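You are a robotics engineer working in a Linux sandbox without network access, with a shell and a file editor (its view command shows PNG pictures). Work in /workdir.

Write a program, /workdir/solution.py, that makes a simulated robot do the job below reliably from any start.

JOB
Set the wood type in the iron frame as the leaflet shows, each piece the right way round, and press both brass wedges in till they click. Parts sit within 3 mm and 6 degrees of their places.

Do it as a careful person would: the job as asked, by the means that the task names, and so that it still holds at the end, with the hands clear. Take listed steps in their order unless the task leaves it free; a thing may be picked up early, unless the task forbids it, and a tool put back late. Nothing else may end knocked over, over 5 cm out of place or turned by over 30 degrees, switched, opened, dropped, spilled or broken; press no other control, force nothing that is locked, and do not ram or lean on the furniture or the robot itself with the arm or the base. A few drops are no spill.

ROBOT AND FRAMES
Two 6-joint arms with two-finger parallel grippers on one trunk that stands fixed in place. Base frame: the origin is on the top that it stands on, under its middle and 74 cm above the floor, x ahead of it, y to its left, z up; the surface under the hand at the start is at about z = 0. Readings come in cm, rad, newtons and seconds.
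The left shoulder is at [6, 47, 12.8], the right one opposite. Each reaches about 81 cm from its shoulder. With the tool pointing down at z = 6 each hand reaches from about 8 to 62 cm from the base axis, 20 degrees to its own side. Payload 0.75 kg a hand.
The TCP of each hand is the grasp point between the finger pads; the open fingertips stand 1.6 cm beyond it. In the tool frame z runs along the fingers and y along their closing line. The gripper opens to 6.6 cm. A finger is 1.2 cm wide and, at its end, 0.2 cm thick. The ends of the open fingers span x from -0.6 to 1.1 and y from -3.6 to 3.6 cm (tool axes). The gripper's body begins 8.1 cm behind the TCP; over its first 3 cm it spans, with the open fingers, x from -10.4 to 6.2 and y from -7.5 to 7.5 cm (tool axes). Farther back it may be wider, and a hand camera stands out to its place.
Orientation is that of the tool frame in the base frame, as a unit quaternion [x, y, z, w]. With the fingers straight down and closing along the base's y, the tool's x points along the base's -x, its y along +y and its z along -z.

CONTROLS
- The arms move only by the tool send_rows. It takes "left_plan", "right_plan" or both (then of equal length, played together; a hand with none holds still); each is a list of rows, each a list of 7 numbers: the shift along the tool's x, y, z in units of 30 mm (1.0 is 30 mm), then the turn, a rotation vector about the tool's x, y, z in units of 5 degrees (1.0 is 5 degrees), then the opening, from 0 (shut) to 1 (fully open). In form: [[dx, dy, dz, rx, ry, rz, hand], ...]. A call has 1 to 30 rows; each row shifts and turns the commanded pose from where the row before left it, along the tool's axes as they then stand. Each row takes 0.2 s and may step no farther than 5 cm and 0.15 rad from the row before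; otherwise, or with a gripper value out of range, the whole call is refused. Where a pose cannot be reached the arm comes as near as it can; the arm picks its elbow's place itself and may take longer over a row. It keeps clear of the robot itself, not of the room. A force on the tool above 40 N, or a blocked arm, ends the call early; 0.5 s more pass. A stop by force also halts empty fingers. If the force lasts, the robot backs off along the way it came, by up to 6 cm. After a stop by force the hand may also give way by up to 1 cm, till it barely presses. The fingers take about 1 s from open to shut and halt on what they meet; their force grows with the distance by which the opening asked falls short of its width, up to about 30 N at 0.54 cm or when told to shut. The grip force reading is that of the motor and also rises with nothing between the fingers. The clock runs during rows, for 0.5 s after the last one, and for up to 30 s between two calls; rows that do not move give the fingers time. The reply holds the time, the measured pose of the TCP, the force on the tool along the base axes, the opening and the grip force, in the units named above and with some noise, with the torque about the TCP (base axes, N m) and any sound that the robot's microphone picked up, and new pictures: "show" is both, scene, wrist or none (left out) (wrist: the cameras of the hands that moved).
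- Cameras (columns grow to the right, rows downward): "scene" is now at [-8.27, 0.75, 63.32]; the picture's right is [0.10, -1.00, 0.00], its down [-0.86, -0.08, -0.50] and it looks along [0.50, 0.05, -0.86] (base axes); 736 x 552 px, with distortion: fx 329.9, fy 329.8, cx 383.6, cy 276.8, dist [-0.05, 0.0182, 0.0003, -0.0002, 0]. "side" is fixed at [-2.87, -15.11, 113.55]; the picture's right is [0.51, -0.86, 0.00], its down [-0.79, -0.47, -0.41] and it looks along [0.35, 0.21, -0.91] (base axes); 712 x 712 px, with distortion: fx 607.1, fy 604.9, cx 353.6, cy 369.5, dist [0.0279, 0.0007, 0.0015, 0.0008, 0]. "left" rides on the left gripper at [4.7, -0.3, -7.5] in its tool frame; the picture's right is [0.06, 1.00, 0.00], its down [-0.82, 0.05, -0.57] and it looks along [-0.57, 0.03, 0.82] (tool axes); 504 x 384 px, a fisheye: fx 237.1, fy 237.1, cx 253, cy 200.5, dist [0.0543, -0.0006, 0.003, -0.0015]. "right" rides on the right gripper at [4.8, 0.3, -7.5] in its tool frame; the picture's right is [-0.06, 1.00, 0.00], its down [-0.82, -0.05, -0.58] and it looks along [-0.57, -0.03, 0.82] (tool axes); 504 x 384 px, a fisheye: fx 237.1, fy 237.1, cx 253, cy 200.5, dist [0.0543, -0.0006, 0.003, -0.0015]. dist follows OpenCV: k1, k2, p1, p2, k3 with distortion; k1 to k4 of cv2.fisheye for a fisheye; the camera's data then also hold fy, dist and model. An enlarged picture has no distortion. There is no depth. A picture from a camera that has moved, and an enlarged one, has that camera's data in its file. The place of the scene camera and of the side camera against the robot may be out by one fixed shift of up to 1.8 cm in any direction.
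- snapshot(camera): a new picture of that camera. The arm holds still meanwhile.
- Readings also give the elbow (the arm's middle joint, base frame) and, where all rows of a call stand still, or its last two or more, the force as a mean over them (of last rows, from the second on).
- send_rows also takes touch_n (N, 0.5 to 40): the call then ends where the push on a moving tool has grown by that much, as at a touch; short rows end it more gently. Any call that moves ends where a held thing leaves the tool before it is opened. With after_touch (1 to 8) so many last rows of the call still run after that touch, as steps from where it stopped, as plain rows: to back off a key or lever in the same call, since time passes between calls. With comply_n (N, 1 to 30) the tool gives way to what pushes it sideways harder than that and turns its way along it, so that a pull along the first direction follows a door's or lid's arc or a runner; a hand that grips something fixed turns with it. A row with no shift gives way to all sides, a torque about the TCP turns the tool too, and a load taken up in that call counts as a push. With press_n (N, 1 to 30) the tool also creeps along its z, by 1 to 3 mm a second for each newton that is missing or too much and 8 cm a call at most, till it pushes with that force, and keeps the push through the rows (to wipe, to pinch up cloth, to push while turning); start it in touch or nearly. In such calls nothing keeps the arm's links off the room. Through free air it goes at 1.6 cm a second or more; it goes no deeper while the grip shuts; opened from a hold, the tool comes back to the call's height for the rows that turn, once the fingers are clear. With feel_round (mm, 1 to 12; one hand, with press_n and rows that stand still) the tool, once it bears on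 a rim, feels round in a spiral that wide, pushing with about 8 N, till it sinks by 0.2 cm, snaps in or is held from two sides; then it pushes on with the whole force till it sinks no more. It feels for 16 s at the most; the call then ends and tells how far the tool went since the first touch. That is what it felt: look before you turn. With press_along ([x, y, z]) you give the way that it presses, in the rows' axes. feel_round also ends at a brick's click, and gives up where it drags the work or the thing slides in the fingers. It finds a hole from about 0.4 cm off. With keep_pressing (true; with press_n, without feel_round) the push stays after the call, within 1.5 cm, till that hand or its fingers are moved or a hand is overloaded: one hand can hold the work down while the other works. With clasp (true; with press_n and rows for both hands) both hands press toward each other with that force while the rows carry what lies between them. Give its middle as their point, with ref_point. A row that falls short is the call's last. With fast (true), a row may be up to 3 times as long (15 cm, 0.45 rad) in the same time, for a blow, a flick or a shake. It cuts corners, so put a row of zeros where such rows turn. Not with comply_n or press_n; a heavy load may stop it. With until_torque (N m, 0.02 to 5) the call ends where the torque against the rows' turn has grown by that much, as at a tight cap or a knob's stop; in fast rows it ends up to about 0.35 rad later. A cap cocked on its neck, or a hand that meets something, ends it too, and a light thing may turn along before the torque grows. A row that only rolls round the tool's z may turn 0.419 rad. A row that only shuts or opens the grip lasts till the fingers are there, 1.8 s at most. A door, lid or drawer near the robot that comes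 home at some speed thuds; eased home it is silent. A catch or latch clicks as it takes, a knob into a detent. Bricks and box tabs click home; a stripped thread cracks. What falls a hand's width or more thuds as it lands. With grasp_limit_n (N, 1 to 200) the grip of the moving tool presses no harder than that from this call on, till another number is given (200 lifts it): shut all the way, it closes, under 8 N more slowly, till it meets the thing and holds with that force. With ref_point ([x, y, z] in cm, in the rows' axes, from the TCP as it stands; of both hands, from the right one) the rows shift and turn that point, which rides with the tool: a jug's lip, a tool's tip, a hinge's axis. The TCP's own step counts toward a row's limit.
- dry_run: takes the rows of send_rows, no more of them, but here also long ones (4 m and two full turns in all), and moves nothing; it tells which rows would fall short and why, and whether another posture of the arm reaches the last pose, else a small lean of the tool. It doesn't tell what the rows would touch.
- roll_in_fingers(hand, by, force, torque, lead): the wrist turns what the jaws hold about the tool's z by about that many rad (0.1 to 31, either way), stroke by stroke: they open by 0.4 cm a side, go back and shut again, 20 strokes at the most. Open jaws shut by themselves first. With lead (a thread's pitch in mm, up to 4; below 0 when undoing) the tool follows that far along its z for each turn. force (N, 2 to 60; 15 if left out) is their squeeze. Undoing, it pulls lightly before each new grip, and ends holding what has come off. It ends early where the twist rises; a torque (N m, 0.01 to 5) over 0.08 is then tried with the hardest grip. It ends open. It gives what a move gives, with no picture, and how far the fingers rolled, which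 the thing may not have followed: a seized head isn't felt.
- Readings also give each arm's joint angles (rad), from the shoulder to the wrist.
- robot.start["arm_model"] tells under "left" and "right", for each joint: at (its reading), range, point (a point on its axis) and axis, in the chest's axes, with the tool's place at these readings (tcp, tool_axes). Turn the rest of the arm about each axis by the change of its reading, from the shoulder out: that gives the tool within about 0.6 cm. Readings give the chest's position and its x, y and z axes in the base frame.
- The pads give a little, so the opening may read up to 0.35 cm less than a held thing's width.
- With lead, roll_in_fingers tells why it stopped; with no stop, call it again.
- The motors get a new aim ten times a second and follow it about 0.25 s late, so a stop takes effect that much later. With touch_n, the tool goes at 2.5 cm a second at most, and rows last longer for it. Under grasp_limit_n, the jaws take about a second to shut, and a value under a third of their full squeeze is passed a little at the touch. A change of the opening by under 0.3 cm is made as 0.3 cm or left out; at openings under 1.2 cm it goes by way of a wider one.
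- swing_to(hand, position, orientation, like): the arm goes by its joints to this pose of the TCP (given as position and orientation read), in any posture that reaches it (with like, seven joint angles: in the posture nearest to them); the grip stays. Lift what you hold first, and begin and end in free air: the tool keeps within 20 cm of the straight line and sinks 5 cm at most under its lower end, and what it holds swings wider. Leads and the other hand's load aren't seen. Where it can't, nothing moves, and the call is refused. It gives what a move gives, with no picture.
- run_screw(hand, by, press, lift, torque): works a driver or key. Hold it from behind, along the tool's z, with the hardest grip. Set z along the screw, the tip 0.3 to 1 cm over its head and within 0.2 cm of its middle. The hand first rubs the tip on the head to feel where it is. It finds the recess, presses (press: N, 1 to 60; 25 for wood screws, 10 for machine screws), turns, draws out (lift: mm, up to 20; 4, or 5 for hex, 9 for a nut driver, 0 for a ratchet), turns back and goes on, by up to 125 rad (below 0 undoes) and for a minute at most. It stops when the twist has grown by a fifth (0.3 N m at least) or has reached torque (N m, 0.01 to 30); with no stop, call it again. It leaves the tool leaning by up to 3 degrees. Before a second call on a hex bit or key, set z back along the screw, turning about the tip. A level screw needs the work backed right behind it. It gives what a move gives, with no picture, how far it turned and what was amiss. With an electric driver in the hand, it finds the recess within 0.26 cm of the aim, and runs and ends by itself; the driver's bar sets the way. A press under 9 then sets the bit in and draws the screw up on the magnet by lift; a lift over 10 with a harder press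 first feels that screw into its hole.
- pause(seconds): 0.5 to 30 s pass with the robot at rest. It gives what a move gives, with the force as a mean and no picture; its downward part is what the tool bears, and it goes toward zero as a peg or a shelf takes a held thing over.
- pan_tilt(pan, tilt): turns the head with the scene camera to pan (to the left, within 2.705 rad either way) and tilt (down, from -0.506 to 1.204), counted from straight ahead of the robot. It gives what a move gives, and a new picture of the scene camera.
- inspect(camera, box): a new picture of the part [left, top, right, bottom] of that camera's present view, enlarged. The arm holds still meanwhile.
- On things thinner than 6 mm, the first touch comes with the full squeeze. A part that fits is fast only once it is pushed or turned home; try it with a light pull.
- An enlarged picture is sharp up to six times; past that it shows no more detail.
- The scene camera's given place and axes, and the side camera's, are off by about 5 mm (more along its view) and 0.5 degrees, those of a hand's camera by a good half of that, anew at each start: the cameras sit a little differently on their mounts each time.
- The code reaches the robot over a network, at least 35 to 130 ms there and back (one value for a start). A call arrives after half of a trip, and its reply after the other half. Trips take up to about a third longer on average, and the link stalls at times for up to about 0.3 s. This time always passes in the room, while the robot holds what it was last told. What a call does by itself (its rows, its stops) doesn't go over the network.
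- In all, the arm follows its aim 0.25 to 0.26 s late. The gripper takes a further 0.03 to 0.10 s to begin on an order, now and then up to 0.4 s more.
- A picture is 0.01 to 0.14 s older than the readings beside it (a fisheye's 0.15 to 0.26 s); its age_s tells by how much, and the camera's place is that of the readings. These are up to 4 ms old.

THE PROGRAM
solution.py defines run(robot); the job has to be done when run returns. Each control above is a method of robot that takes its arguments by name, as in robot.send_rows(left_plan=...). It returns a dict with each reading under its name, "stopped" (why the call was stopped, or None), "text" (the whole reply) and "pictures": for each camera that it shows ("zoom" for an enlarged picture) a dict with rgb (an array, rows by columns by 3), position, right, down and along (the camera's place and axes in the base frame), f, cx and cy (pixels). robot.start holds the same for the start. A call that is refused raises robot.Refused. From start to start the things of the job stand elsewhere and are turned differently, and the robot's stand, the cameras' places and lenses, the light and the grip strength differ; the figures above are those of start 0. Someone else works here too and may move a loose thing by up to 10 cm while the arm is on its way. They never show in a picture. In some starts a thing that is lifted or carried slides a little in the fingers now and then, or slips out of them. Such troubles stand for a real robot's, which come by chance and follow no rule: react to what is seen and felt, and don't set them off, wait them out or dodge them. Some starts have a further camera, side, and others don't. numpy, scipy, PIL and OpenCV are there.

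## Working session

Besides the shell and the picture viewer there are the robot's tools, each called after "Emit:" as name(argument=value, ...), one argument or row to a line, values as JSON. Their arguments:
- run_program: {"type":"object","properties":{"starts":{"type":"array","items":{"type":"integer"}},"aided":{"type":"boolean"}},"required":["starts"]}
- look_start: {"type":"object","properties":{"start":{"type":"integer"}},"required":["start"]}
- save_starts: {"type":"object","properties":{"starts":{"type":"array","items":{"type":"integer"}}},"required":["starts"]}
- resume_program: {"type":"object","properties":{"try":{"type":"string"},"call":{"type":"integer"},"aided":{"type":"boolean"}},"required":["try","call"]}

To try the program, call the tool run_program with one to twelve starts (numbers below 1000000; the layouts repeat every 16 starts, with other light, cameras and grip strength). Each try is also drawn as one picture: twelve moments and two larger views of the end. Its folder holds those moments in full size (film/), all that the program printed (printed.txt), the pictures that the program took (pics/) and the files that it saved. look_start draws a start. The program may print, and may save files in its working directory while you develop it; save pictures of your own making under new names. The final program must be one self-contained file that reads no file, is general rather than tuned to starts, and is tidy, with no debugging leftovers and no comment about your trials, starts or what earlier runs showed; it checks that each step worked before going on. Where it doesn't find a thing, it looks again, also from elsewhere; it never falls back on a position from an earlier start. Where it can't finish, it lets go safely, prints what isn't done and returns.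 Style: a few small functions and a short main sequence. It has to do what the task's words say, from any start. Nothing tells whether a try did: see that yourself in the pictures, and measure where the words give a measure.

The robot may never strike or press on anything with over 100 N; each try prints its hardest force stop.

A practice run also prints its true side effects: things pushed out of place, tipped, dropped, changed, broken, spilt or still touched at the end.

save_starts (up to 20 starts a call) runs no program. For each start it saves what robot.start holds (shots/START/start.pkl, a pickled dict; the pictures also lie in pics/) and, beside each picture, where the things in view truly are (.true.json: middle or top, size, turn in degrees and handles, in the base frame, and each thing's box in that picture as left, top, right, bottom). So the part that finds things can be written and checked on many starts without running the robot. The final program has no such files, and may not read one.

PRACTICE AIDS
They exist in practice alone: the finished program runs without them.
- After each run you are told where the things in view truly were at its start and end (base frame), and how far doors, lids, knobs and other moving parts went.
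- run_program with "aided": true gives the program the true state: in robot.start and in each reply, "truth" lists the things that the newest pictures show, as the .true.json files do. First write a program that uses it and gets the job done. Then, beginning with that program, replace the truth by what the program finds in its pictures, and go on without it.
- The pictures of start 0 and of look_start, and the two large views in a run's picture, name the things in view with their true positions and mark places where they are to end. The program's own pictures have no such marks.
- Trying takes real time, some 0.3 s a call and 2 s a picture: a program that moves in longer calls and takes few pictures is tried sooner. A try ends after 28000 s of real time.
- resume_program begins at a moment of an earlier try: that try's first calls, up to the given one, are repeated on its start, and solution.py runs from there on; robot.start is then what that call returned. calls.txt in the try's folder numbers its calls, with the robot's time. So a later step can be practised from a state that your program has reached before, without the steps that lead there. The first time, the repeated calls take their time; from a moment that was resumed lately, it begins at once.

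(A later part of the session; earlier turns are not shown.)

```bash
cd /workdir && cat src/f_bench.py src/g_planning.py
```

```text
# ---------------------------------------------------------------- the table and what stands on it

PANS, HEAD_TILT = (0.0, 0.6, -0.6), 1.0
MAP_LOW, MAP_HIGH, MAP_SCALE = (-10, -85), (85, 85), 3
CARD_SLOPE, CARD_HEIGHT, CLUTTER_HEIGHT = 3.0, 28.0, 2.5
FRAME_BOXES = np.array([(solid.corners.min(0), solid.corners.max(0)) for solid in FRAME.solids])


def off_the_robot(points):
    """Whether points keep off the trunk and the bases of the arms."""
    x, y, z = points.T
    return not ((np.hypot(x, y) < np.where(z < 4, 5.5, 4)) | ((np.hypot(x - 6, np.abs(y) - 47) < 8.5) & (z < 16))).any()


class Bench:
    """All that is known of the table: the frame's pose, the pieces, and the heights of what is in the way."""

    def __init__(self, robot):
        self.robot, self.pieces = robot, leaflet_pieces()
        self.arms = [Arm(robot, side) for side in ('left', 'right')]
        self.frame, self.heights, self.mat, self.done = None, None, None, set()

    def other(self, arm):
        return self.arms[arm is self.arms[0]]

    def known(self, but=None):
        """The frame and the pieces that have been found, as (shape, pose)."""
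        return [(FRAME, self.frame)] + [(p.shape, p.pose) for p in self.pieces if p.pose is not None and p is not but]

    def bodies(self, camera, but=None, frame=False):
        """What the known pieces may hide, and the frame if asked for, as (shape, pose) in a camera's axes."""
        known = [(p.cover, p.pose) for p in self.pieces if p.pose is not None and p is not but]
        return [(shape, inv(camera) @ T) for shape, T in known + [(FRAME, self.frame)] * frame]

    def on_stone(self, point, margin=0.0):
        low, high = FRAME_BOXES[0]
        xy = apply(inv(self.frame), (*point[:2], 0))[:2]
        return bool(((xy > low[:2] - margin) & (xy < high[:2] + margin)).all())

    def lies_flat(self, piece):
        """Whether a piece lies level on the table or on the stone."""
        foot = apply(piece.pose, piece.hull)[:, 2].min()
        return np.abs(piece.pose[2, :3]).max() > 0.999 and min(abs(foot), abs(foot - STONE_TOP)) < 0.35

    def is_set(self, piece):
        """Whether a piece stands in the frame the right way round, near enough to be pushed to its place."""
        if piece.pose is None:
            return False
        at = inv(self.frame) @ piece.pose
        low, high = np.sort([piece.seat[:2, 3], piece.goal[:2, 3]], axis=0)
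        near = ((at[:2, 3] > low - 0.9) & (at[:2, 3] < high + 0.9)).all() and abs(at[2, 3] - piece.goal[2, 3]) < 0.35
        turn = wrap(yaw_of(at) - yaw_of(piece.goal), np.pi if piece.symmetric else 2 * np.pi)
        return bool(near and at[2, 2] > 0.99 and abs(turn) < 0.2)

    def sits_true(self, piece):
        """Whether a piece is within 3 mm and 6 degrees of its place; a stick is held there by its neighbours."""
        if not self.is_set(piece):
            return False
        off = inv(piece.goal) @ inv(self.frame) @ piece.pose
        return piece.kind == 'stick' or (np.hypot(*off[:2, 3]) < 0.3 and abs(wrap(yaw_of(off), np.pi)) < np.radians(6))

    def scene_view(self, pan):
        """A view from the head, and the camera's pose as the frame in it tells."""
        view = View(self.robot.pan_tilt(pan=pan, tilt=HEAD_TILT)['pictures']['scene'])
        frame = self.frame
        if frame is None:
            turns = [flat(35, 0, STONE_TOP, yaw) for yaw in np.radians(np.arange(-135, -44, 3))]
            frame = Chart(view, view.pose, (5, -60), (70, 60), 2, level=STONE_TOP).match(FRAME, turns)[2]
        spread = [1.5, 1.5, 1.5, 0.015, 0.015, 0.03]
        fit = search(view, FRAME, inv(view.pose) @ frame, 0.03, spread, self.bodies(view.pose))
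        trace('scene', pan, fit.share)  #D
        if fit.share < 0.5:
            return view, view.pose
        if self.frame is None:
            seen = view.pose @ fit.pose
            self.frame = flat(*seen[:2, 3], STONE_TOP, yaw_of(seen))
        return view, self.frame @ inv(fit.pose)

    def zoom(self, view, camera, low, high):
        corners = [(x, y, z) for x in (low[0], high[0]) for y in (low[1], high[1]) for z in (0, 3)]
        box = view.box_round(apply(inv(camera), corners), 0.2)
        return View(self.robot.inspect(camera='scene', box=box)['pictures']['zoom'])

    def map_table(self):
        """Find the frame, and map the cards, which lean back from their feet, and the other clutter."""
        for pan in PANS + PANS[:1]:
            view, camera = self.scene_view(pan)
            if self.frame is not None and pan == 0:
                break
        if self.frame is None:
            raise Trouble('the iron frame was not found')
        chart = Chart(view, camera, MAP_LOW, MAP_HIGH, MAP_SCALE).blank(self.known())

        def broad(cells, size):
            square = np.ones((int(size * MAP_SCALE) | 1,) * 2)
            return cv2.morphologyEx(cells.astype(np.uint8), cv2.MORPH_OPEN, square) > 0

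        clutter = broad(chart.chances[..., STONE:].sum(-1) > 0.5, 6.5)
        cards = clutter & broad(chart.chances[..., STONE] > 0.5, 1.5) & (chart.places[..., 0] > 30)
        behind = np.cumsum(np.maximum.accumulate(cards, axis=1), axis=1) / MAP_SCALE
        self.heights = np.maximum(np.minimum(behind * CARD_SLOPE, CARD_HEIGHT), clutter * CLUTTER_HEIGHT)
        places = chart.places[broad(chart.chances[..., TABLE] > 0.5, 3)][:, :2]
        self.mat = places.min(0), places.max(0)

    def check_frame(self):
        """Forget the pose of any piece that should be in the frame and is not seen there; returns the close-up."""
        view, camera = self.scene_view(0)
        corners = apply(self.frame, FRAME.corners)[:, :2]
        low, high = corners.min(0), corners.max(0)
        view = self.zoom(view, camera, low, high)
        fit = Fit(view, FRAME, inv(camera) @ self.frame, [0.5] * 3 + [0.008] * 3, self.bodies(camera))
        camera, shares = self.frame @ inv(fit.pose), {}
        trace('check', fit.share, fit.count)  #D
        keep('frame', fit.pose)  #D
        for piece in sorted(filter(self.is_set, self.pieces), key=lambda piece: piece.kind == 'stick'):
            others = [(shape, inv(camera) @ T) for shape, T in self.known(but=piece)]
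            piece.pose, seen = fit_resting(view, camera, piece, [piece.pose], others, doubt=0.15)
            shares[piece] = seen.share
            keep('piece', piece.name, seen.pose)  #D
        chart = Chart(view, camera, low, high, 7, level=STONE_TOP + BODY)
        depth, agreement = chart.compare(self.known())
        for piece, share in shares.items():
            shown = np.isfinite(depth) & (chart.compare([(piece.shape, piece.pose)])[0] == depth)
            trace('   check', piece.name, share, agreement[shown].mean(), untwist(inv(piece.goal) @ inv(self.frame) @ piece.pose) * [1, 1, 1, 57, 57, 57])  #D
            if agreement[shown].sum() <= (1 - share) * shown.sum():
                piece.pose = None
        return view, camera, low, high

    def survey(self):
        """Find all pieces that are not in their places, from as many sides as it takes."""
        close_ups = [self.check_frame()]
        for piece in self.pieces:
            piece.pose = piece.pose if self.is_set(piece) else None
        self.recognise(*close_ups[0], [USUAL_RESTS], 0.68)
        for pan in PANS:
            if self.missing():
                close_ups += self.scan(*self.scene_view(pan))
        for needed, close_up in product((0.6, 0.45), close_ups):
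            self.recognise(*close_up, [USUAL_RESTS, OTHER_RESTS], needed)

    def scan(self, view, camera):
        """Try each patch of colour in a view for missing pieces that lie as usual; returns the close-ups."""
        close_ups, blobs = [], Chart(view, camera, MAP_LOW, MAP_HIGH, MAP_SCALE).blank(self.known()).blobs()
        for low, high, on_mat in sorted(blobs, key=lambda blob: -blob[2]):
            middle, low, high = (low + high) / 2, low - 2.5, high + 2.5
            known = any(p.pose is not None and np.linalg.norm(p.pose[:2, 3] - middle) < 1.2 for p in self.pieces)
            on_table = (middle > self.mat[0] + 1).all() and (middle < self.mat[1] - 1).all()
            if self.missing() and on_table and not known and (on_mat > 0.25 or self.on_stone(middle, 3)):
                close_ups.append((view if view.fingers else self.zoom(view, camera, low, high), camera, low, high))
                self.recognise(*close_ups[-1], [USUAL_RESTS], 0.68)
        return close_ups

    def missing(self):
        return [piece for piece in self.pieces if piece.pose is None]

    def recognise(self, view, camera, low, high, rests, needed):
        """Give a pose to each missing piece that an enlarged view shows between two corners."""
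        chart = Chart(view, camera, low, high, 7).blank(self.known())
        floor = STONE_TOP * self.on_stone((low + high) / 2)
        while self.missing() and chart.coloured_area() > 4:
            fitting = [p for p in self.missing() if not p.long or max(high - low) > 18]
            for group in ([p for p in fitting if p.long], [p for p in fitting if not p.long]):
                finds = [(*chart.match_piece(p, sum((table[p.kind] for table in rests), []), floor), p) for p in group]
                finds.sort(key=lambda find: (-find[0], abs((inv(self.frame) @ find[2] - find[3].goal)[1, 3])))
                trace('match', [(p.name, round(area, 1), round(share, 2)) for area, share, _, p in finds[:2]])  #D
                if finds and finds[0][1] > needed:
                    break
            else:
                return
            _, _, T, piece = finds[0]
            T = fit_resting(view, camera, piece, [T], self.bodies(camera, frame=True), doubt=0)[0]
            piece.pose = self.propped(piece, T, camera[:3, 3])
            chart.blank([(piece.shape, piece.pose)])

    def propped(self, piece, T, eye):
        """The pose T, brought nearer along the line of sight till the piece is not sunk into anything else."""
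        core, obstacles = piece.hull * np.maximum(0.2, 1 - 0.8 / piece.size), self.obstacles(but=piece)
        for height in np.arange(0, 2.5, 0.2):
            P = pose((eye - T[:3, 3]) * height / (eye[2] - T[2, 3])) @ T
            if self.clearance(apply(P, core), obstacles) > 0:
                return P
        return T

    def obstacles(self, but=None):
        """The frame's bars and the pieces as boxes: the inverse of each pose, and half of each size."""
        boxes = [(self.frame @ pose((low + high) / 2), (high - low) / 2) for low, high in FRAME_BOXES]
        boxes += [(p.pose, p.size / 2) for p in self.pieces if p.pose is not None and p is not but]
        return np.array([inv(T) for T, _ in boxes]), np.array([half for _, half in boxes])

    def clearance(self, points, obstacles):
        """The least distance of points from the table and the boxes on it."""
        low = points[points[:, 2] < 8]
        if not len(low):
            return 3.0
        inverses, halves = obstacles
        return min(low[:, 2].min(), (np.abs(apply_all(inverses, low)) - halves[:, None]).max(-1).min())

    def in_the_open(self, points):
        """Whether points keep off the cards, the clutter and the sides of the table."""
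        cells = np.clip((points[:, :2] - MAP_LOW) * MAP_SCALE, 0, np.array(self.heights.shape[::-1]) - 1).astype(int)
        (_, y, z), heights = points.T, self.heights[cells[:, 1], cells[:, 0]]
        return not (((heights > 0) & (z < heights + 0.5)) | (y < self.mat[0][1]) | (y > self.mat[1][1] + 5)).any()

    def allows(self, arm, q, opening, obstacles, finger_gap=0.12, load=None):
        """Whether the arm may stand at these joints; `load` holds points of a carried piece, in the hand's axes."""
        if not arm.reaches(q):
            return False
        T = arm.hand(q)
        fingers, body = (apply(T, points) for points in hand_points(round(opening, 1)))
        if load is not None:
            fingers = np.vstack([fingers, apply(T, load)])
        forearm = np.linspace(apply(T, (0, 0, -HAND)), arm.elbow(q), 6)
        points = np.vstack([fingers, body, forearm - (0, 0, 4)])
        return (np.hypot(*forearm[:, :2].T).min() > 9 and off_the_robot(apply(inv(arm.base), points))
                and self.in_the_open(points) and self.clearance(fingers, obstacles) > finger_gap
                and self.clearance(body, obstacles) > 0.8)
# ---------------------------------------------------------------- choosing grips and routes

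CARRY_HEIGHT, HANDOVER_HEIGHT = 7.0, 16.0  # of the fingertips over the table
MOST_MOVES = 8  # of one piece
RELAY_COST = 2.8  # of an extra move, on the scale of `strain`
HALF_TURN, BACK = flat(0, 0, 0, np.pi), pose((0, 0, -5))
Move = namedtuple('Move', 'cost arm grip opening target finish')


def grip_pose(point, closing, approach):
    return pose(point, np.column_stack([np.cross(closing, approach), closing, approach]))


def grip_width(piece, grip):
    return np.abs(grip[:3, 1]) @ piece.size


def lean_of(T):
    return math.acos(np.clip(-T[2, 2], -1, 1))


def plumb(T):
    """The hand's pose T turned about its closing line till the fingers point down."""
    return grip_pose(T[:3, 3], unit(T[:3, 1] * (1, 1, 0)), (0, 0, -1))


def carry_height(piece):
    return CARRY_HEIGHT + 2 * bool(piece and piece.long)


def carried(T, piece=None):
    return raised(T, max(2.0, carry_height(piece) - T[2, 3]))


def setting_grips(piece):
    """The hand's poses, in the piece's axes, that leave room to set the piece in the frame."""
    if piece.kind == 'wedge':
        for side, lean in product((1, -1), np.radians([0, 20, -20, 40, -40, 45, -45])):
            grip = grip_pose((0, 0, 0.3), (side, 0, 0), rot('x', lean) @ (0, 0, -1))
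            if grip[2, 0] > -0.4:
                yield grip
        return
    height = dict(stick=0.55, strip=1.3, block=1.15)[piece.kind] - piece.size[2] / 2
    places = (0, 3, -3) if piece.long else (0,)
    for side, lean, x in product((1, -1), np.radians([0, 11, -11, 22, -22, 33, -33]), places):
        yield grip_pose((x, 0, height + 0.5 * abs(math.sin(lean))), (0, side, 0), rot('y', lean) @ (0, 0, -1))


def loose_grips(piece):
    """The hand's poses, in the piece's axes, for moving the piece on the table or rolling it onto another face."""
    for axis, side, quarter, lean in product(range(3), (1, -1), range(4), (0, 19, 38, 52, 71)):
        approach = rot('xyz'[axis], np.radians(90 * quarter + lean)) @ np.eye(3)[axis - 1]
        for x in (0, 3, -3, 6, -6) if piece.long else (0,):
            if piece.size[axis] < 5.5:
                yield grip_pose((x, 0, 0), side * np.eye(3)[axis], approach)


def strain(arm, T):
    """A cost for leaning the hand and stretching the arm."""
    return 2 * lean_of(T) + 12 * max(0, 1.2 - arm.joints_for(T)[2]) ** 2


def wariness(piece, arm, grip):
    """A cost for an arm, and more so for a grip, that has failed with the piece before."""
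    return sum(0.5 + np.allclose(move.grip, grip) for move in piece.failed if move.arm is arm)


def points_down(T):
    return abs(T[2, 1]) < 0.45 and lean_of(T) < 0.95


def room_for(bench, arm, T, opening, obstacles, gap=0.12):
    """Whether the hand can come down to pose T with this opening."""
    if not (points_down(T) and arm.reaches(arm.joints_for(T))):
        return False
    return all(bench.allows(arm, arm.joints_for(P), opening, obstacles, gap) for P in (T, raised(T, 1.5), carried(T)))


def opening_for(bench, arm, T, width, obstacles):
    """The widest useful opening with which the hand can come down to T, if any."""
    for spare in (1.6, 1.0, 0.6):
        if room_for(bench, arm, T, min(FULL_WIDTH, width + spare), obstacles):
            return min(FULL_WIDTH, width + spare)
    return None


def ways_in(bench, piece, obstacles):
    """All the ways in which a hand can set the piece, as moves that are yet to be given an opening."""
    for arm, grip, turn in product(bench.arms, setting_grips(piece), [np.eye(4), HALF_TURN][:1 + piece.symmetric]):
        seat = bench.frame @ piece.seat @ turn
        joints = arm.joints_for(seat @ grip)
        spare = abs(joints[5]) < 2.8 and joints[2] > 0.62
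        if spare and room_for(bench, arm, seat @ grip, grip_width(piece, grip) + 0.4, obstacles, gap=-0.1):
            yield Move(strain(arm, seat @ grip) + 0.2 * abs(grip[0, 3]), arm, grip, None, seat, insert)


def side_grips(bench, arm, piece, T, rest, obstacles):
    """Grips that suit a piece on a given face, and keep the hand on its own side when the piece is at pose T."""
    points, side = np.vstack(hand_points(FULL_WIDTH)), np.sign(arm.shoulder[1])
    for grip in loose_grips(piece):
        if lean_of(pose(turn=rest) @ grip) < 0.7 and (side * apply(T @ grip, points)[:, 1]).min() > 2.5:
            if all(bench.allows(arm, arm.joints_for(T @ P), FULL_WIDTH, obstacles) for P in (grip, grip @ BACK)):
                yield grip


def ways_to_roll(bench, piece, obstacles):
    """The ways to roll a long piece a quarter turn nearer to upright: each hand turns it by half of that."""
    now = levelled(piece.pose)[:3, :3]
    for rest, way, x, arm in product([UPRIGHT] if quarter_turns(now) == 1 else ON_SIDE, (1, -1), (22, 28), bench.arms):
        along, up, taker = (way, 0, 0), unit(now[2] + rest[2]), bench.other(arm)
        T = pose((x, 0, HANDOVER_HEIGHT), np.array([np.cross(along, up), along, up]))
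        takes = list(side_grips(bench, taker, piece, T, rest, obstacles))
        for grip, take in product(side_grips(bench, arm, piece, T, now, obstacles), takes):
            yield Move(strain(arm, T @ grip) + strain(taker, T @ take), arm, grip, None, T, partial(hand_over, take))


def direct_move(bench, piece, at, ways, obstacles):
    """The best of some ways, sorted by cost, that can begin with the piece at pose `at`, if any."""
    moves = []
    for way in ways:
        if moves and way.cost > min(move.cost for move in moves):
            break
        arm, T, width = way.arm, at @ way.grip, grip_width(piece, way.grip)
        opening = opening_for(bench, arm, T, width, obstacles)
        if opening:
            roll = abs(arm.joints_for(T)[5] - arm.joints_for(way.target @ way.grip)[5])
            cost = way.cost + 0.3 * strain(arm, T) + 0.05 * roll + 0.5 * (width + 1.6 - opening)
            moves.append(way._replace(cost=cost, opening=opening))
    return min(moves, key=lambda move: move.cost, default=None)


def free_poses(bench, piece, rest, obstacles):
    """Poses on a given face on the open table; first those with ample room, and of these those near the frame."""
    for room, spots in ((2.5, product(range(14, 45, 5), range(-44, 45, 4))),
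                        (1.2, product(range(12, 50, 4), range(-63, 64, 3)))):
        halo = np.vstack([piece.hull + shift for shift in np.r_[np.eye(3), -np.eye(3)] * room])
        spots = sorted(spots, key=lambda spot: np.linalg.norm(spot - bench.frame[:2, 3] + (6, 0)))
        for (x, y), yaw in product(spots, np.radians([0, 90, 180, 270, 45, 135, 225, 315])):
            T = resting(piece, rest, x, y, yaw)
            points = apply(T, halo) * (1, 1, 0) + (0, 0, 1)
            if off_the_robot(points) and bench.in_the_open(points) and bench.clearance(points, obstacles) > 0.3:
                yield T


def quarter_turns(T):
    return int(round(1 - T[2, 2]))


def holds_on(bench, piece, at, grips, obstacles):
    """(cost, arm, grip, opening) for those grips with which a hand can take the piece at pose `at`."""
    for arm, grip in product(bench.arms, grips):
        opening = opening_for(bench, arm, at @ grip, grip_width(piece, grip), obstacles)
        if opening:
            cost = strain(arm, at @ grip) + 0.2 * abs(grip[0, 3]) + wariness(piece, arm, grip)
            yield cost - 0.5 * (opening - grip_width(piece, grip)), arm, grip, opening


def relay_move(bench, piece, ways, obstacles):
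    """The best move to a free spot from which the piece can go on in one of some ways.

    Failing that, one that turns it nearer to upright, or else one that brings it to where it can be so turned."""
    holds = sorted(holds_on(bench, piece, piece.pose, loose_grips(piece), obstacles), key=lambda hold: hold[0])
    now = levelled(piece.pose)[:3, :3]
    better = [] if piece.long else ([], [UPRIGHT], ON_FLANK + ON_SIDE)[quarter_turns(now)]
    righting = [grip for grip in loose_grips(piece) if any(points_down(pose(turn=rest) @ grip) for rest in better)]
    for rest, grips in [(rest, []) for rest in [now] + better] + [(now, righting)]:
        moves = []
        for T in islice(free_poses(bench, piece, rest, obstacles), 800):
            onward = direct_move(bench, piece, T, ways, obstacles)
            if onward or rest is not now or any(holds_on(bench, piece, T, grips, obstacles)):
                for cost, arm, grip, opening in holds:
                    if room_for(bench, arm, T @ grip, grip_width(piece, grip) + 1.0, obstacles):
                        cost += strain(arm, T @ grip) + (onward.cost if onward else 5) + 0.01 * len(moves)
                        moves.append(Move(cost, arm, grip, opening, T, put_down))
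                        break
            if len(moves) > 25:
                break
        if moves:
            return min(moves, key=lambda move: move.cost)
    return None


def next_move(bench, piece):
    """Straight on, unless that can't be done or strains the arm much more than going by way of the table."""
    obstacles = bench.obstacles(but=piece)
    ways = (ways_to_roll if piece.long and quarter_turns(piece.pose) else ways_in)(bench, piece, obstacles)
    ways = [way._replace(cost=way.cost + wariness(piece, way.arm, way.grip)) for way in ways]
    ways.sort(key=lambda way: way.cost)
    move = direct_move(bench, piece, piece.pose, ways, obstacles)
    if move is None or (move.cost > RELAY_COST and piece.moves < 2):
        relay = relay_move(bench, piece, ways, obstacles)
        move = relay if move is None or (relay and relay.cost + RELAY_COST < move.cost) else move
    if move is None:
        raise Trouble(f'no hand can get at the {piece.name}')
    return move


def route(bench, arm, end):
    """Joints along a free way to the joints `end`, if there is one."""
    start, obstacles = arm.aim, bench.obstacles(but=arm.held)
    load = apply(arm.hold, arm.held.hull) if arm.held else None
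    opening = arm.width if arm.held else max(arm.width, arm.opening)

    def lifted(q, by):
        return np.r_[arm.joints_for(raised(arm.hand(q), by))[:5], q[5]]

    def over(x, y, z, q):
        return np.r_[arm.joints_for(pose((x, y, z), DOWN))[:5], q[5]]

    def length(stops):
        return sum(len(arm.line(a, b, 4)) + 3 for a, b in zip([start] + stops, stops + [end]))

    def detours():
        yield []
        yield from ([lifted(start, by), lifted(end, by)] for by in (2, 5))
        spots = list(product((20, 28, 36), np.sign(arm.shoulder[1]) * np.arange(0, 51, 10), (9, 15)))
        yield from sorted(([over(*spot, (start + end) / 2)] for spot in spots), key=length)
        yield from sorted(([over(*spot, start), over(*spot, end)] for spot in spots), key=length)

    near = 0.05 + np.array([0.5 * (arm.hand(q)[2, 3] > CARRY_HEIGHT - 0.5) for q in (start, end)]).min()
    for stops in detours():
        path = [q for a, b in zip([start] + stops, stops + [end]) for q in arm.line(a, b, 3)]
        inner = [q for q in path if min(np.abs(q - start).max(), np.abs(q - end).max()) > 0.04]
        if all(bench.allows(arm, q, opening, obstacles, near, load) for q in inner):
            trace('route', arm.side, len(stops), len(path))  #D
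            return path
    return None
```

```bash
cd /workdir && python dev/build.py final && wc -l solution.py && grep -c "#D" solution.py; grep -n -e "trace(" -e "truth" -e "keep(" -e "save_state" -e "open(" solution.py; python -m pyflakes solution.py 2>/dev/null; python -c "import ast;ast.parse(open('solution.py').read())"; mkdir -p dev/versions && cp solution.py dev/versions/final_v1.py; cp -r src dev/versions/src_v1; cat dev/judge.py; cat dev/build.py
```

```text
built 1834 lines
1834 solution.py
0
1069:    def in_the_open(self, points):
1086:                and self.in_the_open(points) and self.clearance(fingers, obstacles) > finger_gap
1230:            if off_the_robot(points) and bench.in_the_open(points) and bench.clearance(points, obstacles) > 0.3:
"""Summarise runs: troubles and what was printed."""
import sys,glob,re
for run in sorted(sum((glob.glob('/workdir/runs/'+a+'*') for a in sys.argv[1:]),[])):
    print(run.split('/')[-1],'|',' | '.join(l.strip().replace('Looking again, because ','') for l in open(run+'/printed.txt') if l.strip())[:400])
import sys,glob,re
tail=sys.argv[1] if len(sys.argv)>1 else 'dev'
parts=[open(f).read().rstrip()+'\n' for f in sorted(glob.glob('/workdir/src/*.py'))]
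s='\n\n'.join(parts)
if tail=='final':
    s=''.join(l for l in s.splitlines(True) if not l.rstrip().endswith('#D'))
else:
    s+='\n\n'+open('/workdir/dev/tail_base.py').read()
    if tail!='dev': s+='\n\n'+open(f'/workdir/dev/tail_{tail}.py').read()
open('/workdir/solution.py','w').write(s)
compile(s,'solution.py','exec'); print('built',len(s.splitlines()),'lines')
import os
if os.path.exists('/workdir/dev/resume.txt'): os.remove('/workdir/dev/resume.txt')
if len(sys.argv)>3:
    open('/workdir/dev/resume.txt','w').write(f'/workdir/runs/{sys.argv[2]}/states.pkl'); open('/workdir/dev/resume_call.txt','w').write(sys.argv[3])
```

Emit:
run_program(
  starts=[100,101,102,103,104,105,106,107,108,109,110,111],
  aided=false,
)

```text
start 100: the program ran to its end; ended at 1180 s after 583 calls; force stops 0; side effects: none; picture: runs/025_start100/film.png
truly, at the start (base frame, cm): star type block middle [20.7, 37.8, 1.2], turned 144.0 degrees; letter s type block middle [45.2, 23.6, 1.2], turned -132.0 degrees; letter k type block middle [26.6, 23.6, 1.2], turned -10.0 degrees; letter n type block middle [10.7, 21.5, 1.2], turned 168.0 degrees; letter a type block middle [39.3, 43.0, 1.2], turned -23.0 degrees; letter h type block middle [36.1, 23.8, 1.2], turned -9.0 degrees; letter t type block middle [12.3, 12.9, 1.2], turned -129.0 degrees; heart type block middle [30.4, 33.1, 1.2], turned -19.0 degrees; diamond border strip middle [24.2, -21.2, 1.2], turned 4.0 degrees; spacing stick middle [30.8, -25.9, 0.7], turned 2.0 degrees; spacing stick middle [14.7, -1.7, 0.7], turned 96.0 degrees; long brass wedge middle [27.8, -42.2, 0.9], turned -55.0 degrees; short brass wedge middle [37.6, -33.5, 0.9], turned 64.0 degrees; leaflet middle [57.4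, -19.4, 13.3], turned -89.0 degrees; type layout card middle [60.4, 24.5, 10.7], turned -81.0 degrees
truly, at the end (base frame, cm): star type block middle [30.2, 9.5, 3.2], turned -90.0 degrees; letter s type block middle [30.2, 7.1, 3.2], turned -90.0 degrees; letter k type block middle [30.1, 4.5, 3.2], turned -90.0 degrees; letter n type block middle [30.1, 1.8, 3.2], turned -90.0 degrees; letter a type block middle [30.1, -1.1, 3.2], turned -90.0 degrees; letter h type block middle [30.1, -3.9, 3.2], turned -90.0 degrees; letter t type block middle [30.1, -6.4, 3.2], turned -90.0 degrees; heart type block middle [30.1, -8.7, 3.2], turned -90.0 degrees; diamond border strip middle [35.0, 0.0, 3.2], turned -90.0 degrees; spacing stick middle [33.3, 0.0, 2.7], turned -90.0 degrees; spacing stick middle [27.0, 0.0, 2.7], turned 90.0 degrees; long brass wedge middle [24.9, 0.0, 3.1], turned 90.0 degrees; short brass wedge middle [30.1, -10.9, 3.1], turned -90.0 degrees
The type is set, and both wedges have clicked.

start 101: the program ran to its end; ended at 1027 s after 505 calls; force stops 0; side effects: none; picture: runs/025_start101/film.png
truly, at the start (base frame, cm): star type block middle [30.4, 51.4, 1.2], turned 11.0 degrees; letter s type block middle [42.5, 21.4, 1.2], turned 95.0 degrees; letter k type block middle [11.1, -4.9, 1.2], turned 170.0 degrees; letter n type block middle [46.9, 47.4, 1.2], turned 147.0 degrees; letter a type block middle [35.9, 46.1, 1.2], turned -174.0 degrees; letter h type block middle [24.7, 28.0, 1.2], turned 139.0 degrees; letter t type block middle [29.9, 35.7, 1.2], turned 12.0 degrees; heart type block middle [11.5, 12.6, 1.2], turned 73.0 degrees; diamond border strip middle [32.2, -18.4, 1.2],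 turned 174.0 degrees; spacing stick middle [21.5, -24.0, 0.7], turned 174.0 degrees; spacing stick middle [26.9, -36.1, 0.7], turned 2.0 degrees; long brass wedge middle [10.2, -30.6, 0.9], turned 83.0 degrees; short brass wedge middle [42.0, -49.1, 0.9], turned 38.0 degrees; leaflet middle [58.7, -19.4, 13.3], turned -85.0 degrees; type layout card middle [58.1, 22.6, 10.7], turned -84.0 degrees
truly, at the end (base frame, cm): star type block middle [30.2, 9.5, 3.2], turned -90.0 degrees; letter s type block middle [30.2, 7.1, 3.2], turned 90.0 degrees; letter k type block middle [30.1, 4.5, 3.2], turned -90.0 degrees; letter n type block middle [30.1, 1.8, 3.2], turned 90.0 degrees; letter a type block middle [30.1, -1.1, 3.2], turned -90.0 degrees; letter h type block middle [30.1, -3.9, 3.2], turned 90.0 degrees; letter t type block middle [30.1, -6.4, 3.2], turned -90.0 degrees; heart type block middle [30.1, -8.7, 3.2], turned -90.0 degrees; diamond border strip middle [35.0, 0.0, 3.2], turned 90.0 degrees; spacing stick middle [27.0, 0.0, 2.7], turned -90.0 degrees; spacing stick middle [33.3, 0.0, 2.7], turned -90.0 degrees; long brass wedge middle [24.9, 0.0, 3.1], turned 91.0 degrees; short brass wedge middle [30.1, -10.9, 3.1], turned -90.0 degrees
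The type is set, and both wedges have clicked.

start 102: the program ran to its end; ended at 1383 s after 617 calls; force stops 0; side effects: none; picture: runs/025_start102/film.png
truly, at the start (base frame, cm): star type block middle [22.8, 20.4, 1.2], turned 3.0 degrees; letter s type block middle [38.4, 39.7, 1.2], turned -99.0 degrees; letter k type block middle [31.9, 49.5, 1.2], turned -15.0 degrees; letter n type block middle [27.1, 35.9, 1.2], turned 74.0 degrees; letter a type block middle [47.8, 21.7, 1.2], turned 113.0 degrees; letter h type block middle [10.5, 3.6, 1.2], turned -81.0 degrees; letter t type block middle [29.4, 24.4, 1.2], turned -47.0 degrees; heart type block middle [43.2, 8.6, 1.2], turned 148.0 degrees; diamond border strip middle [27.4, -21.7, 1.2], turned 5.0 degrees; spacing stick middle [32.3, -27.0, 0.7], turned -5.0 degrees; spacing stick middle [34.0, -51.0, 0.7], turned -11.0 degrees; long brass wedge middle [23.1, -34.0, 0.9], turned 112.0 degrees; short brass wedge middle [34.6, -40.4, 0.9], turned -153.0 degrees; leaflet middle [58.6, -25.7, 13.3], turned -83.0 degrees; type layout card middle [62.2, 19.2, 10.7], turned -86.0 degrees
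truly, at the end (base frame, cm): star type block middle [30.1, 9.5, 3.2], turned -90.0 degrees; letter s type block middle [30.1, 7.1, 3.2], turned -90.0 degrees; letter k type block middle [30.1, 4.5, 3.2], turned -90.0 degrees; letter n type block middle [30.1, 1.8, 3.2], turned 90.0 degrees; letter a type block middle [30.1, -1.1, 3.2], turned -90.0 degrees; letter h type block middle [30.1, -3.9, 3.2], turned -90.0 degrees; letter t type block middle [30.1, -6.4, 3.2], turned -90.0 degrees; heart type block middle [30.1, -8.7, 3.2], turned -90.0 degrees; diamond border strip middle [35.0, -0.1, 3.2], turned 90.0 degrees; spacing stick middle [26.9, 0.0, 2.7], turned 90.0 degrees; spacing stick middle [33.3, 0.0, 2.7], turned -90.0 degrees; long brass wedge middle [24.9, 0.0, 3.1], turned -90.0 degrees; short brass wedge middle [30.1, -10.9, 3.1], turned -90.0 degrees; leaflet middle [58.6, -25.7, 13.3], turned -83.0 degrees
Looking again, because the right arm was stopped: stopped in row 12 (right hand): the held thing left the tool; the commanded pose is now the measured one.
The type is set, and both wedges have clicked.

start 103: the program ran to its end; ended at 568 s after 245 calls; force stops 0; side effects: none; picture: runs/025_start103/film.png
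truly, at the start (base frame, cm): star type block middle [45.9, 22.9, 1.2], turned -166.0 degrees; letter s type block middle [29.6, 51.0, 1.2], turned -19.0 degrees; letter k type block middle [18.9, 33.2, 1.2], turned -153.0 degrees; letter n type block middle [22.1, 24.7, 1.2], turned 104.0 degrees; letter a type block middle [46.4, 50.4, 1.2], turned -133.0 degrees; letter h type block middle [32.6, 32.5, 1.2], turned -113.0 degrees; letter t type block middle [37.8, 38.6, 1.2], turned 27.0 degrees; heart type block middle [39.7, 57.7, 1.2], turned 154.0 degrees; diamond border strip middle [41.9, -21.3, 1.2], turned 119.0 degrees; spacing stick middle [14.1, -28.9, 0.7], turned -85.0 degrees; spacing stick middle [36.6, -43.2, 0.7], turned -151.0 degrees; long brass wedge middle [19.7, -12.0, 0.9], turned 48.0 degrees; short brass wedge middle [20.9, -20.6, 0.9], turned -176.0 degrees; leaflet middle [61.7, -19.2, 13.3], turned -88.0 degrees; type layout card middle [60.0, 23.8, 10.7], turned -82.0 degrees
truly, at the end (base frame, cm): star type block middle [45.9, 22.9, 1.2], turned -166.0 degrees; letter s type block middle [29.6, 51.0, 1.2], turned -19.0 degrees; letter k type block middle [18.9, 33.2, 1.2], turned -153.0 degrees; letter n type block middle [22.1, 24.7, 1.2], turned 104.0 degrees; letter a type block middle [46.4, 50.4, 1.2], turned -133.0 degrees; letter h type block middle [32.6, 32.5, 1.2], turned -113.0 degrees; letter t type block middle [37.8, 38.6, 1.2], turned 27.0 degrees; heart type block middle [39.7, 57.7, 1.2], turned 154.0 degrees; diamond border strip middle [40.0, 5.0, 3.2], turned 90.0 degrees; spacing stick middle [31.2, 5.4, 3.4], turned 91.0 degrees; spacing stick middle [38.3, 4.9, 2.7], turned -90.0 degrees; long brass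 wedge middle [19.7, -12.0, 0.9], turned 48.0 degrees; short brass wedge middle [20.9, -20.6, 0.9], turned -176.0 degrees
Looking again, because the diamond strip is not where it was.
Looking again, because the near stick does not go into the frame.
Looking again, because there is no room to put the near stick down.
Looking again, because there is no room to put the near stick down.
Looking again, because there is no room to put the near stick down.
Looking again, because there is no room to put the near stick down.
Trouble in clearing the right hand: there is no room to put the near stick down.
Not done: the near stick is not in its place.
Not done: the star block is not in its place.
Not done: the S block is not in its place.
Not done: the K block is not in its place.
Not done: the N block is not in its place.
Not done: the A block is not in its place.
Not done: the H block is not in its place.
Not done: the T block is not in its place.
Not done: the heart block is not in its place.
Not done: the long wedge is not in its place.
Not done: the short wedge is not in its place.

start 104: the program ran to its end; ended at 1154 s after 527 calls; force stops 0; side effects: none; picture: runs/025_start104/film.png
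truly, at the start (base frame, cm): star type block middle [14.6, -9.7, 1.2], turned -105.0 degrees; letter s type block middle [22.2, 30.8, 1.2], turned -51.0 degrees; letter k type block middle [23.2, 24.3, 1.2], turned -2.0 degrees; letter n type block middle [36.6, 44.0, 1.2], turned 98.0 degrees; letter a type block middle [28.8, 21.1, 1.2], turned -176.0 degrees; letter h type block middle [11.0, 32.9, 1.2], turned 69.0 degrees; letter t type block middle [51.5, 28.4, 1.2], turned 115.0 degrees; heart type block middle [43.5, 13.6, 1.2], turned 31.0 degrees; diamond border strip middle [18.8, -25.1, 1.2], turned -62.0 degrees; spacing stick middle [37.4, -28.1, 0.7], turned -162.0 degrees; spacing stick middle [35.1, -51.3, 0.7], turned -118.0 degrees; long brass wedge middle [22.4, -39.9, 0.9], turned 44.0 degrees; short brass wedge middle [44.6, -42.7, 0.9], turned -78.0 degrees; type layout card middle [64.6, 20.4, 10.7], turned -88.0 degrees; leaflet middle [65.1, -24.9, 13.3], turned -93.0 degrees
truly, at the end (base frame, cm): star type block middle [35.1, 4.5, 3.2], turned -90.0 degrees; letter s type block middle [35.1, 2.1, 3.2], turned 90.0 degrees; letter k type block middle [35.1, -0.5, 3.2], turned -90.0 degrees; letter n type block middle [35.1, -3.2, 3.2], turned 90.0 degrees; letter a type block middle [35.1, -6.1, 3.2], turned -90.0 degrees; letter h type block middle [35.1, -8.9, 3.2], turned -90.0 degrees; letter t type block middle [35.1, -11.4, 3.2], turned -90.0 degrees; heart type block middle [35.1, -13.7, 3.2], turned -90.0 degrees; diamond border strip middle [39.9, -5.0, 3.2], turned -90.0 degrees; spacing stick middle [38.3, -5.0, 2.7], turned -90.0 degrees; spacing stick middle [31.9, -5.0, 2.7], turned -90.0 degrees; long brass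 wedge middle [29.9, -5.0, 3.1], turned 90.0 degrees; short brass wedge middle [35.1, -15.9, 3.1], turned -90.0 degrees
The type is set, and both wedges have clicked.

start 105: the program ran to its end; ended at 1357 s after 609 calls; force stops 0; side effects: none; picture: runs/025_start105/film.png
truly, at the start (base frame, cm): star type block middle [46.3, 6.0, 1.2], turned 133.0 degrees; letter s type block middle [23.8, 6.8, 1.2], turned -91.0 degrees; letter k type block middle [47.2, 15.9, 1.2], turned -57.0 degrees; letter n type block middle [16.4, 31.7, 1.2], turned -45.0 degrees; letter a type block middle [33.6, 7.5, 1.2], turned -10.0 degrees; letter h type block middle [17.5, 0.9, 1.2], turned -30.0 degrees; letter t type block middle [21.7, 22.8, 1.2], turned -76.0 degrees; heart type block middle [33.8, 29.0, 1.2], turned 129.0 degrees; diamond border strip middle [39.5, -42.7, 1.2], turned -95.0 degrees; spacing stick middle [30.5, -63.3, 0.7], turned -2.0 degrees; spacing stick middle [18.4, -33.5, 0.7], turned -29.0 degrees; long brass wedge middle [46.0, -37.6, 0.9], turned 108.0 degrees; short brass wedge middle [44.8, -54.0, 0.9], turned -54.0 degrees; type layout card middle [65.7, 7.7, 10.7], turned -96.0 degrees; leaflet middle [61.2, -35.6, 13.3], turned -95.0 degrees
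truly, at the end (base frame, cm): star type block middle [35.1, -5.5, 3.2], turned -90.0 degrees; letter s type block middle [35.1, -7.9, 3.2], turned -90.0 degrees; letter k type block middle [35.1, -10.5, 3.2], turned -90.0 degrees; letter n type block middle [35.1, -13.2, 3.2], turned 90.0 degrees; letter a type block middle [35.1, -16.1, 3.2], turned -90.0 degrees; letter h type block middle [35.1, -18.9, 3.2], turned -90.0 degrees; letter t type block middle [35.1, -21.4, 3.2], turned -90.0 degrees; heart type block middle [35.1, -23.7, 3.2], turned -90.0 degrees; diamond border strip middle [40.0, -15.0, 3.2], turned 90.0 degrees; spacing stick middle [38.3, -15.0, 2.7], turned 90.0 degrees; spacing stick middle [31.9, -15.0, 2.7], turned -90.0 degrees; long brass wedge middle [29.9, -15.0, 3.1], turned 90.0 degrees; short brass wedge middle [35.1, -25.8, 3.1], turned -90.0 degrees; leaflet middle [61.2, -35.6, 13.3], turned -95.0 degrees
Looking again, because the diamond strip is not where it was.
Looking again, because the star block is not where it was.
The type is set, and both wedges have clicked.

start 106: the program ran to its end; ended at 1159 s after 547 calls; force stops 0; side effects: none; picture: runs/025_start106/film.png
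truly, at the start (base frame, cm): star type block middle [40.7, 50.3, 1.2], turned -178.0 degrees; letter s type block middle [25.0, 36.6, 1.2], turned -73.0 degrees; letter k type block middle [46.2, 25.1, 1.2], turned -132.0 degrees; letter n type block middle [30.8, 55.0, 1.2], turned -113.0 degrees; letter a type block middle [12.0, 32.2, 1.2], turned 89.0 degrees; letter h type block middle [14.0, 8.0, 1.2], turned 54.0 degrees; letter t type block middle [27.4, 28.4, 1.2], turned -122.0 degrees; heart type block middle [41.6, 36.5, 1.2], turned 33.0 degrees; diamond border strip middle [27.5, -13.1, 1.2], turned -6.0 degrees; spacing stick middle [38.9, -21.7, 0.7], turned 171.0 degrees; spacing stick middle [26.3, -30.3, 0.7], turned 11.0 degrees; long brass wedge middle [28.2, -38.9, 0.9], turned -132.0 degrees; short brass wedge middle [46.4, -38.0, 0.9], turned 108.0 degrees; type layout card middle [65.6, 30.0, 10.7], turned -93.0 degrees; leaflet middle [64.0, -14.2, 13.3], turned -93.0 degrees
truly, at the end (base frame, cm): star type block middle [35.1, 14.5, 3.2], turned -90.0 degrees; letter s type block middle [35.1, 12.1, 3.2], turned -90.0 degrees; letter k type block middle [35.1, 9.5, 3.2], turned -90.0 degrees; letter n type block middle [35.1, 6.8, 3.2], turned 90.0 degrees; letter a type block middle [35.1, 3.9, 3.2], turned -90.0 degrees; letter h type block middle [35.1, 1.1, 3.2], turned 90.0 degrees; letter t type block middle [35.1, -1.4, 3.2], turned -90.0 degrees; heart type block middle [35.1, -3.7, 3.2], turned -90.0 degrees; diamond border strip middle [40.0, 5.0, 3.2], turned -90.0 degrees; spacing stick middle [38.3, 5.0, 2.7], turned 90.0 degrees; spacing stick middle [31.9, 5.0, 2.7], turned -90.0 degrees; long brass wedge middle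 [30.0, 5.0, 3.1], turned 90.0 degrees; short brass wedge middle [35.1, -5.9, 3.1], turned -90.0 degrees
The type is set, and both wedges have clicked.

start 107: the program ran to its end; ended at 1270 s after 608 calls; force stops 0; side effects: none; picture: runs/025_start107/film.png
truly, at the start (base frame, cm): star type block middle [47.2, 8.6, 1.2], turned 170.0 degrees; letter s type block middle [27.1, 21.9, 1.2], turned 16.0 degrees; letter k type block middle [14.8, -4.6, 1.2], turned 5.0 degrees; letter n type block middle [14.1, 25.0, 1.2], turned -110.0 degrees; letter a type block middle [24.2, 32.8, 1.2], turned -70.0 degrees; letter h type block middle [45.6, 0.4, 1.2], turned -12.0 degrees; letter t type block middle [40.1, 18.7, 1.2], turned 27.0 degrees; heart type block middle [45.5, 23.9, 1.2], turned 88.0 degrees; diamond border strip middle [40.6, -18.8, 1.2], turned 45.0 degrees; spacing stick middle [9.8, -17.8, 0.7], turned 142.0 degrees; spacing stick middle [34.3, -51.0, 0.7], turned 2.0 degrees; long brass wedge middle [24.2, -39.5, 0.9], turned -94.0 degrees; short brass wedge middle [40.5, -33.7, 0.9], turned 109.0 degrees; type layout card middle [61.4, 20.9, 10.7], turned -85.0 degrees; leaflet middle [60.5, -20.8, 13.3], turned -91.0 degrees
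truly, at the end (base frame, cm): star type block middle [30.2, 9.5, 3.2], turned -90.0 degrees; letter s type block middle [30.1, 7.1, 3.2], turned 90.0 degrees; letter k type block middle [30.1, 4.5, 3.2], turned -90.0 degrees; letter n type block middle [30.1, 1.8, 3.2], turned -90.0 degrees; letter a type block middle [30.1, -1.1, 3.2], turned -90.0 degrees; letter h type block middle [30.1, -3.9, 3.2], turned -90.0 degrees; letter t type block middle [30.1, -6.4, 3.2], turned -90.0 degrees; heart type block middle [30.1, -8.7, 3.2], turned -90.0 degrees; diamond border strip middle [35.0, 0.0, 3.2], turned 90.0 degrees; spacing stick middle [27.0, 0.0, 2.7], turned 90.0 degrees; spacing stick middle [33.3, 0.0, 2.7], turned -90.0 degrees; long brass wedge middle [24.9, 0.0, 3.1], turned 90.0 degrees; short brass wedge middle [30.1, -10.9, 3.1], turned -90.0 degrees
Looking again, because the far stick is not where it was.
Looking again, because the right arm was stopped: stopped in row 11 (right hand): the held thing left the tool; the commanded pose is now the measured one.
Looking again, because the right arm was stopped: stopped in row 9 (right hand): the held thing left the tool; the commanded pose is now the measured one.
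The type is set, and both wedges have clicked.

start 108: the program ran to its end; ended at 1274 s after 617 calls; force stops 0; side effects: none; picture: runs/025_start108/film.png
truly, at the start (base frame, cm): star type block middle [27.9, 49.1, 1.2], turned 172.0 degrees; letter s type block middle [42.8, 14.3, 1.2], turned 163.0 degrees; letter k type block middle [44.1, -1.0, 1.2], turned -146.0 degrees; letter n type block middle [15.2, 27.1, 1.2], turned -4.0 degrees; letter a type block middle [36.1, 19.9, 1.2], turned -88.0 degrees; letter h type block middle [40.4, 37.2, 1.2], turned -163.0 degrees; letter t type block middle [18.1, 10.6, 1.2], turned -86.0 degrees; heart type block middle [24.5, 39.3, 1.2], turned -11.0 degrees; diamond border strip middle [30.6, -36.1, 1.2], turned 171.0 degrees; spacing stick middle [21.8, -24.8, 0.7], turned 0.0 degrees; spacing stick middle [23.7, -29.5, 0.7], turned 179.0 degrees; long brass wedge middle [24.1, -44.9, 0.9], turned 93.0 degrees; short brass wedge middle [30.9, -44.1, 0.9], turned 30.0 degrees; type layout card middle [57.0, 26.0, 10.7], turned -99.0 degrees; leaflet middle [60.4, -20.0, 13.3], turned -87.0 degrees
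truly, at the end (base frame, cm): star type block middle [30.1, 9.5, 3.2], turned -90.0 degrees; letter s type block middle [30.1, 7.1, 3.2], turned -90.0 degrees; letter k type block middle [30.1, 4.5, 3.2], turned -90.0 degrees; letter n type block middle [30.1, 1.8, 3.2], turned -90.0 degrees; letter a type block middle [30.1, -1.1, 3.2], turned -90.0 degrees; letter h type block middle [30.1, -3.9, 3.2], turned 90.0 degrees; letter t type block middle [30.1, -6.4, 3.2], turned -90.0 degrees; heart type block middle [30.1, -8.7, 3.2], turned -90.0 degrees; diamond border strip middle [35.0, 0.0, 3.2], turned 90.0 degrees; spacing stick middle [33.3, 0.0, 2.7], turned -90.0 degrees; spacing stick middle [27.0, 0.0, 2.7], turned -90.0 degrees; long brass wedge middle [24.9, 0.0, 3.1], turned 90.0 degrees; short brass wedge middle [30.1, -10.9, 3.1], turned -90.0 degrees
Looking again, because the K block is not where it was.
The type is set, and both wedges have clicked.

start 109: the program ran to its end; ended at 1163 s after 574 calls; force stops 0; side effects: none; picture: runs/025_start109/film.png
truly, at the start (base frame, cm): star type block middle [18.0, 12.2, 1.2], turned 102.0 degrees; letter s type block middle [13.2, 30.3, 1.2], turned 135.0 degrees; letter k type block middle [43.8, -11.0, 1.2], turned -11.0 degrees; letter n type block middle [33.7, 18.9, 1.2], turned -18.0 degrees; letter a type block middle [40.2, 48.0, 1.2], turned 140.0 degrees; letter h type block middle [16.8, -9.2, 1.2], turned 154.0 degrees; letter t type block middle [23.3, 23.3, 1.2], turned 147.0 degrees; heart type block middle [43.4, -1.0, 1.2], turned 10.0 degrees; diamond border strip middle [34.8, -20.5, 1.2], turned 4.0 degrees; spacing stick middle [28.2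, -27.4, 0.7], turned -14.0 degrees; spacing stick middle [35.2, -41.8, 0.7], turned -15.0 degrees; long brass wedge middle [10.9, -32.6, 0.9], turned -18.0 degrees; short brass wedge middle [31.4, -34.9, 0.9], turned 106.0 degrees; type layout card middle [57.5, 26.1, 10.7], turned -85.0 degrees; leaflet middle [58.3, -19.8, 13.3], turned -89.0 degrees
truly, at the end (base frame, cm): star type block middle [30.0, 9.5, 3.2], turned -90.0 degrees; letter s type block middle [30.0, 7.1, 3.2], turned 90.0 degrees; letter k type block middle [30.1, 4.5, 3.2], turned -90.0 degrees; letter n type block middle [30.1, 1.8, 3.2], turned -90.0 degrees; letter a type block middle [30.1, -1.1, 3.2], turned -90.0 degrees; letter h type block middle [30.1, -3.9, 3.2], turned 90.0 degrees; letter t type block middle [30.1, -6.4, 3.2], turned -90.0 degrees; heart type block middle [30.1, -8.7, 3.2], turned -91.0 degrees; diamond border strip middle [34.9, 0.0, 3.2], turned -90.0 degrees; spacing stick middle [26.9, 0.0, 2.7], turned 90.0 degrees; spacing stick middle [33.3, 0.0, 2.7], turned -90.0 degrees; long brass wedge middle [24.9, 0.0, 3.1], turned 90.0 degrees; short brass wedge middle [30.1, -10.9, 3.1], turned -90.0 degrees; type layout card middle [57.5, 26.1, 10.7], turned -85.0 degrees; ink pad middle [56.5, -56.0, 0.8], turned -82.0 degrees
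The type is set, and both wedges have clicked.

start 110: the program ran to its end; ended at 1347 s after 604 calls; force stops 0; side effects: none; picture: runs/025_start110/film.png
truly, at the start (base frame, cm): star type block middle [31.7, 10.8, 1.2], turned -139.0 degrees; letter s type block middle [26.5, 19.4, 1.2], turned -134.0 degrees; letter k type block middle [15.6, 0.5, 1.2], turned 17.0 degrees; letter n type block middle [36.5, 21.1, 1.2], turned 164.0 degrees; letter a type block middle [32.6, 35.6, 1.2], turned 47.0 degrees; letter h type block middle [45.5, -0.4, 1.2], turned 149.0 degrees; letter t type block middle [19.7, 28.8, 1.2], turned 152.0 degrees; heart type block middle [15.6, 35.7, 1.2], turned -132.0 degrees; diamond border strip middle [13.3, -26.1, 1.2], turned 4.0 degrees; spacing stick middle [28.5, -34.0, 0.7], turned 2.0 degrees; spacing stick middle [38.5, -54.8, 0.7], turned 104.0 degrees; long brass wedge middle [19.3, -41.9, 0.9], turned 120.0 degrees; short brass wedge middle [29.8, -52.2, 0.9], turned 15.0 degrees; leaflet middle [56.6, -28.7, 13.3], turned -89.0 degrees; type layout card middle [60.5, 13.3, 10.7], turned -87.0 degrees
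truly, at the end (base frame, cm): star type block middle [30.0, -0.5, 3.2], turned -90.0 degrees; letter s type block middle [30.0, -2.9, 3.2], turned -90.0 degrees; letter k type block middle [30.1, -5.5, 3.2], turned -90.0 degrees; letter n type block middle [30.1, -8.2, 3.2], turned 90.0 degrees; letter a type block middle [30.1, -11.1, 3.2], turned -90.0 degrees; letter h type block middle [30.1, -13.9, 3.2], turned 90.0 degrees; letter t type block middle [30.1, -16.4, 3.2], turned -90.0 degrees; heart type block middle [30.1, -18.7, 3.2], turned -90.0 degrees; diamond border strip middle [35.0, -10.0, 3.2], turned -90.0 degrees; spacing stick middle [26.9, -10.0, 2.7], turned 90.0 degrees; spacing stick middle [33.3, -10.0, 2.7], turned 90.0 degrees; long brass wedge middle [24.9, -10.0, 3.1], turned -90.0 degrees; short brass wedge middle [30.1, -20.8, 3.1], turned -90.0 degrees; leaflet middle [56.6, -28.7, 13.3], turned -89.0 degrees
The type is set, and both wedges have clicked.

start 111: the program ran to its end; ended at 1174 s after 563 calls; force stops 0; side effects: none; picture: runs/025_start111/film.png
truly, at the start (base frame, cm): star type block middle [33.3, 44.3, 1.2], turned -105.0 degrees; letter s type block middle [30.7, 26.1, 1.2], turned 161.0 degrees; letter k type block middle [39.4, 23.9, 1.2], turned 143.0 degrees; letter n type block middle [37.8, 33.5, 1.2], turned 126.0 degrees; letter a type block middle [45.4, 14.6, 1.2], turned -94.0 degrees; letter h type block middle [46.7, -1.5, 1.2], turned -96.0 degrees; letter t type block middle [16.3, 34.4, 1.2], turned 135.0 degrees; heart type block middle [34.3, 14.5, 1.2], turned 122.0 degrees; diamond border strip middle [18.6, -27.9, 1.2], turned -76.0 degrees; spacing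 stick middle [40.5, -32.8, 0.7], turned -1.0 degrees; spacing stick middle [36.2, -41.5, 0.7], turned -3.0 degrees; long brass wedge middle [30.6, -54.2, 0.9], turned -14.0 degrees; short brass wedge middle [38.0, -47.0, 0.9], turned -56.0 degrees; leaflet middle [65.1, -23.4, 13.3], turned -89.0 degrees; type layout card middle [64.4, 21.7, 10.7], turned -85.0 degrees
truly, at the end (base frame, cm): star type block middle [35.0, 4.5, 3.2], turned -90.0 degrees; letter s type block middle [35.1, 2.1, 3.2], turned -90.0 degrees; letter k type block middle [35.1, -0.5, 3.2], turned -90.0 degrees; letter n type block middle [35.1, -3.2, 3.2], turned 90.0 degrees; letter a type block middle [35.1, -6.1, 3.2], turned -90.0 degrees; letter h type block middle [35.1, -8.9, 3.2], turned -90.0 degrees; letter t type block middle [35.1, -11.4, 3.2], turned -90.0 degrees; heart type block middle [35.1, -13.7, 3.2], turned -90.0 degrees; diamond border strip middle [39.9, -5.0, 3.2], turned -90.0 degrees; spacing stick middle [31.9, -5.0, 2.7], turned 90.0 degrees; spacing stick middle [38.3, -5.0, 2.7], turned 90.0 degrees; long brass wedge middle [29.9, -5.0, 3.1], turned 90.0 degrees; short brass wedge middle [35.1, -15.9, 3.1], turned -90.0 degrees
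The type is set, and both wedges have clicked.
```

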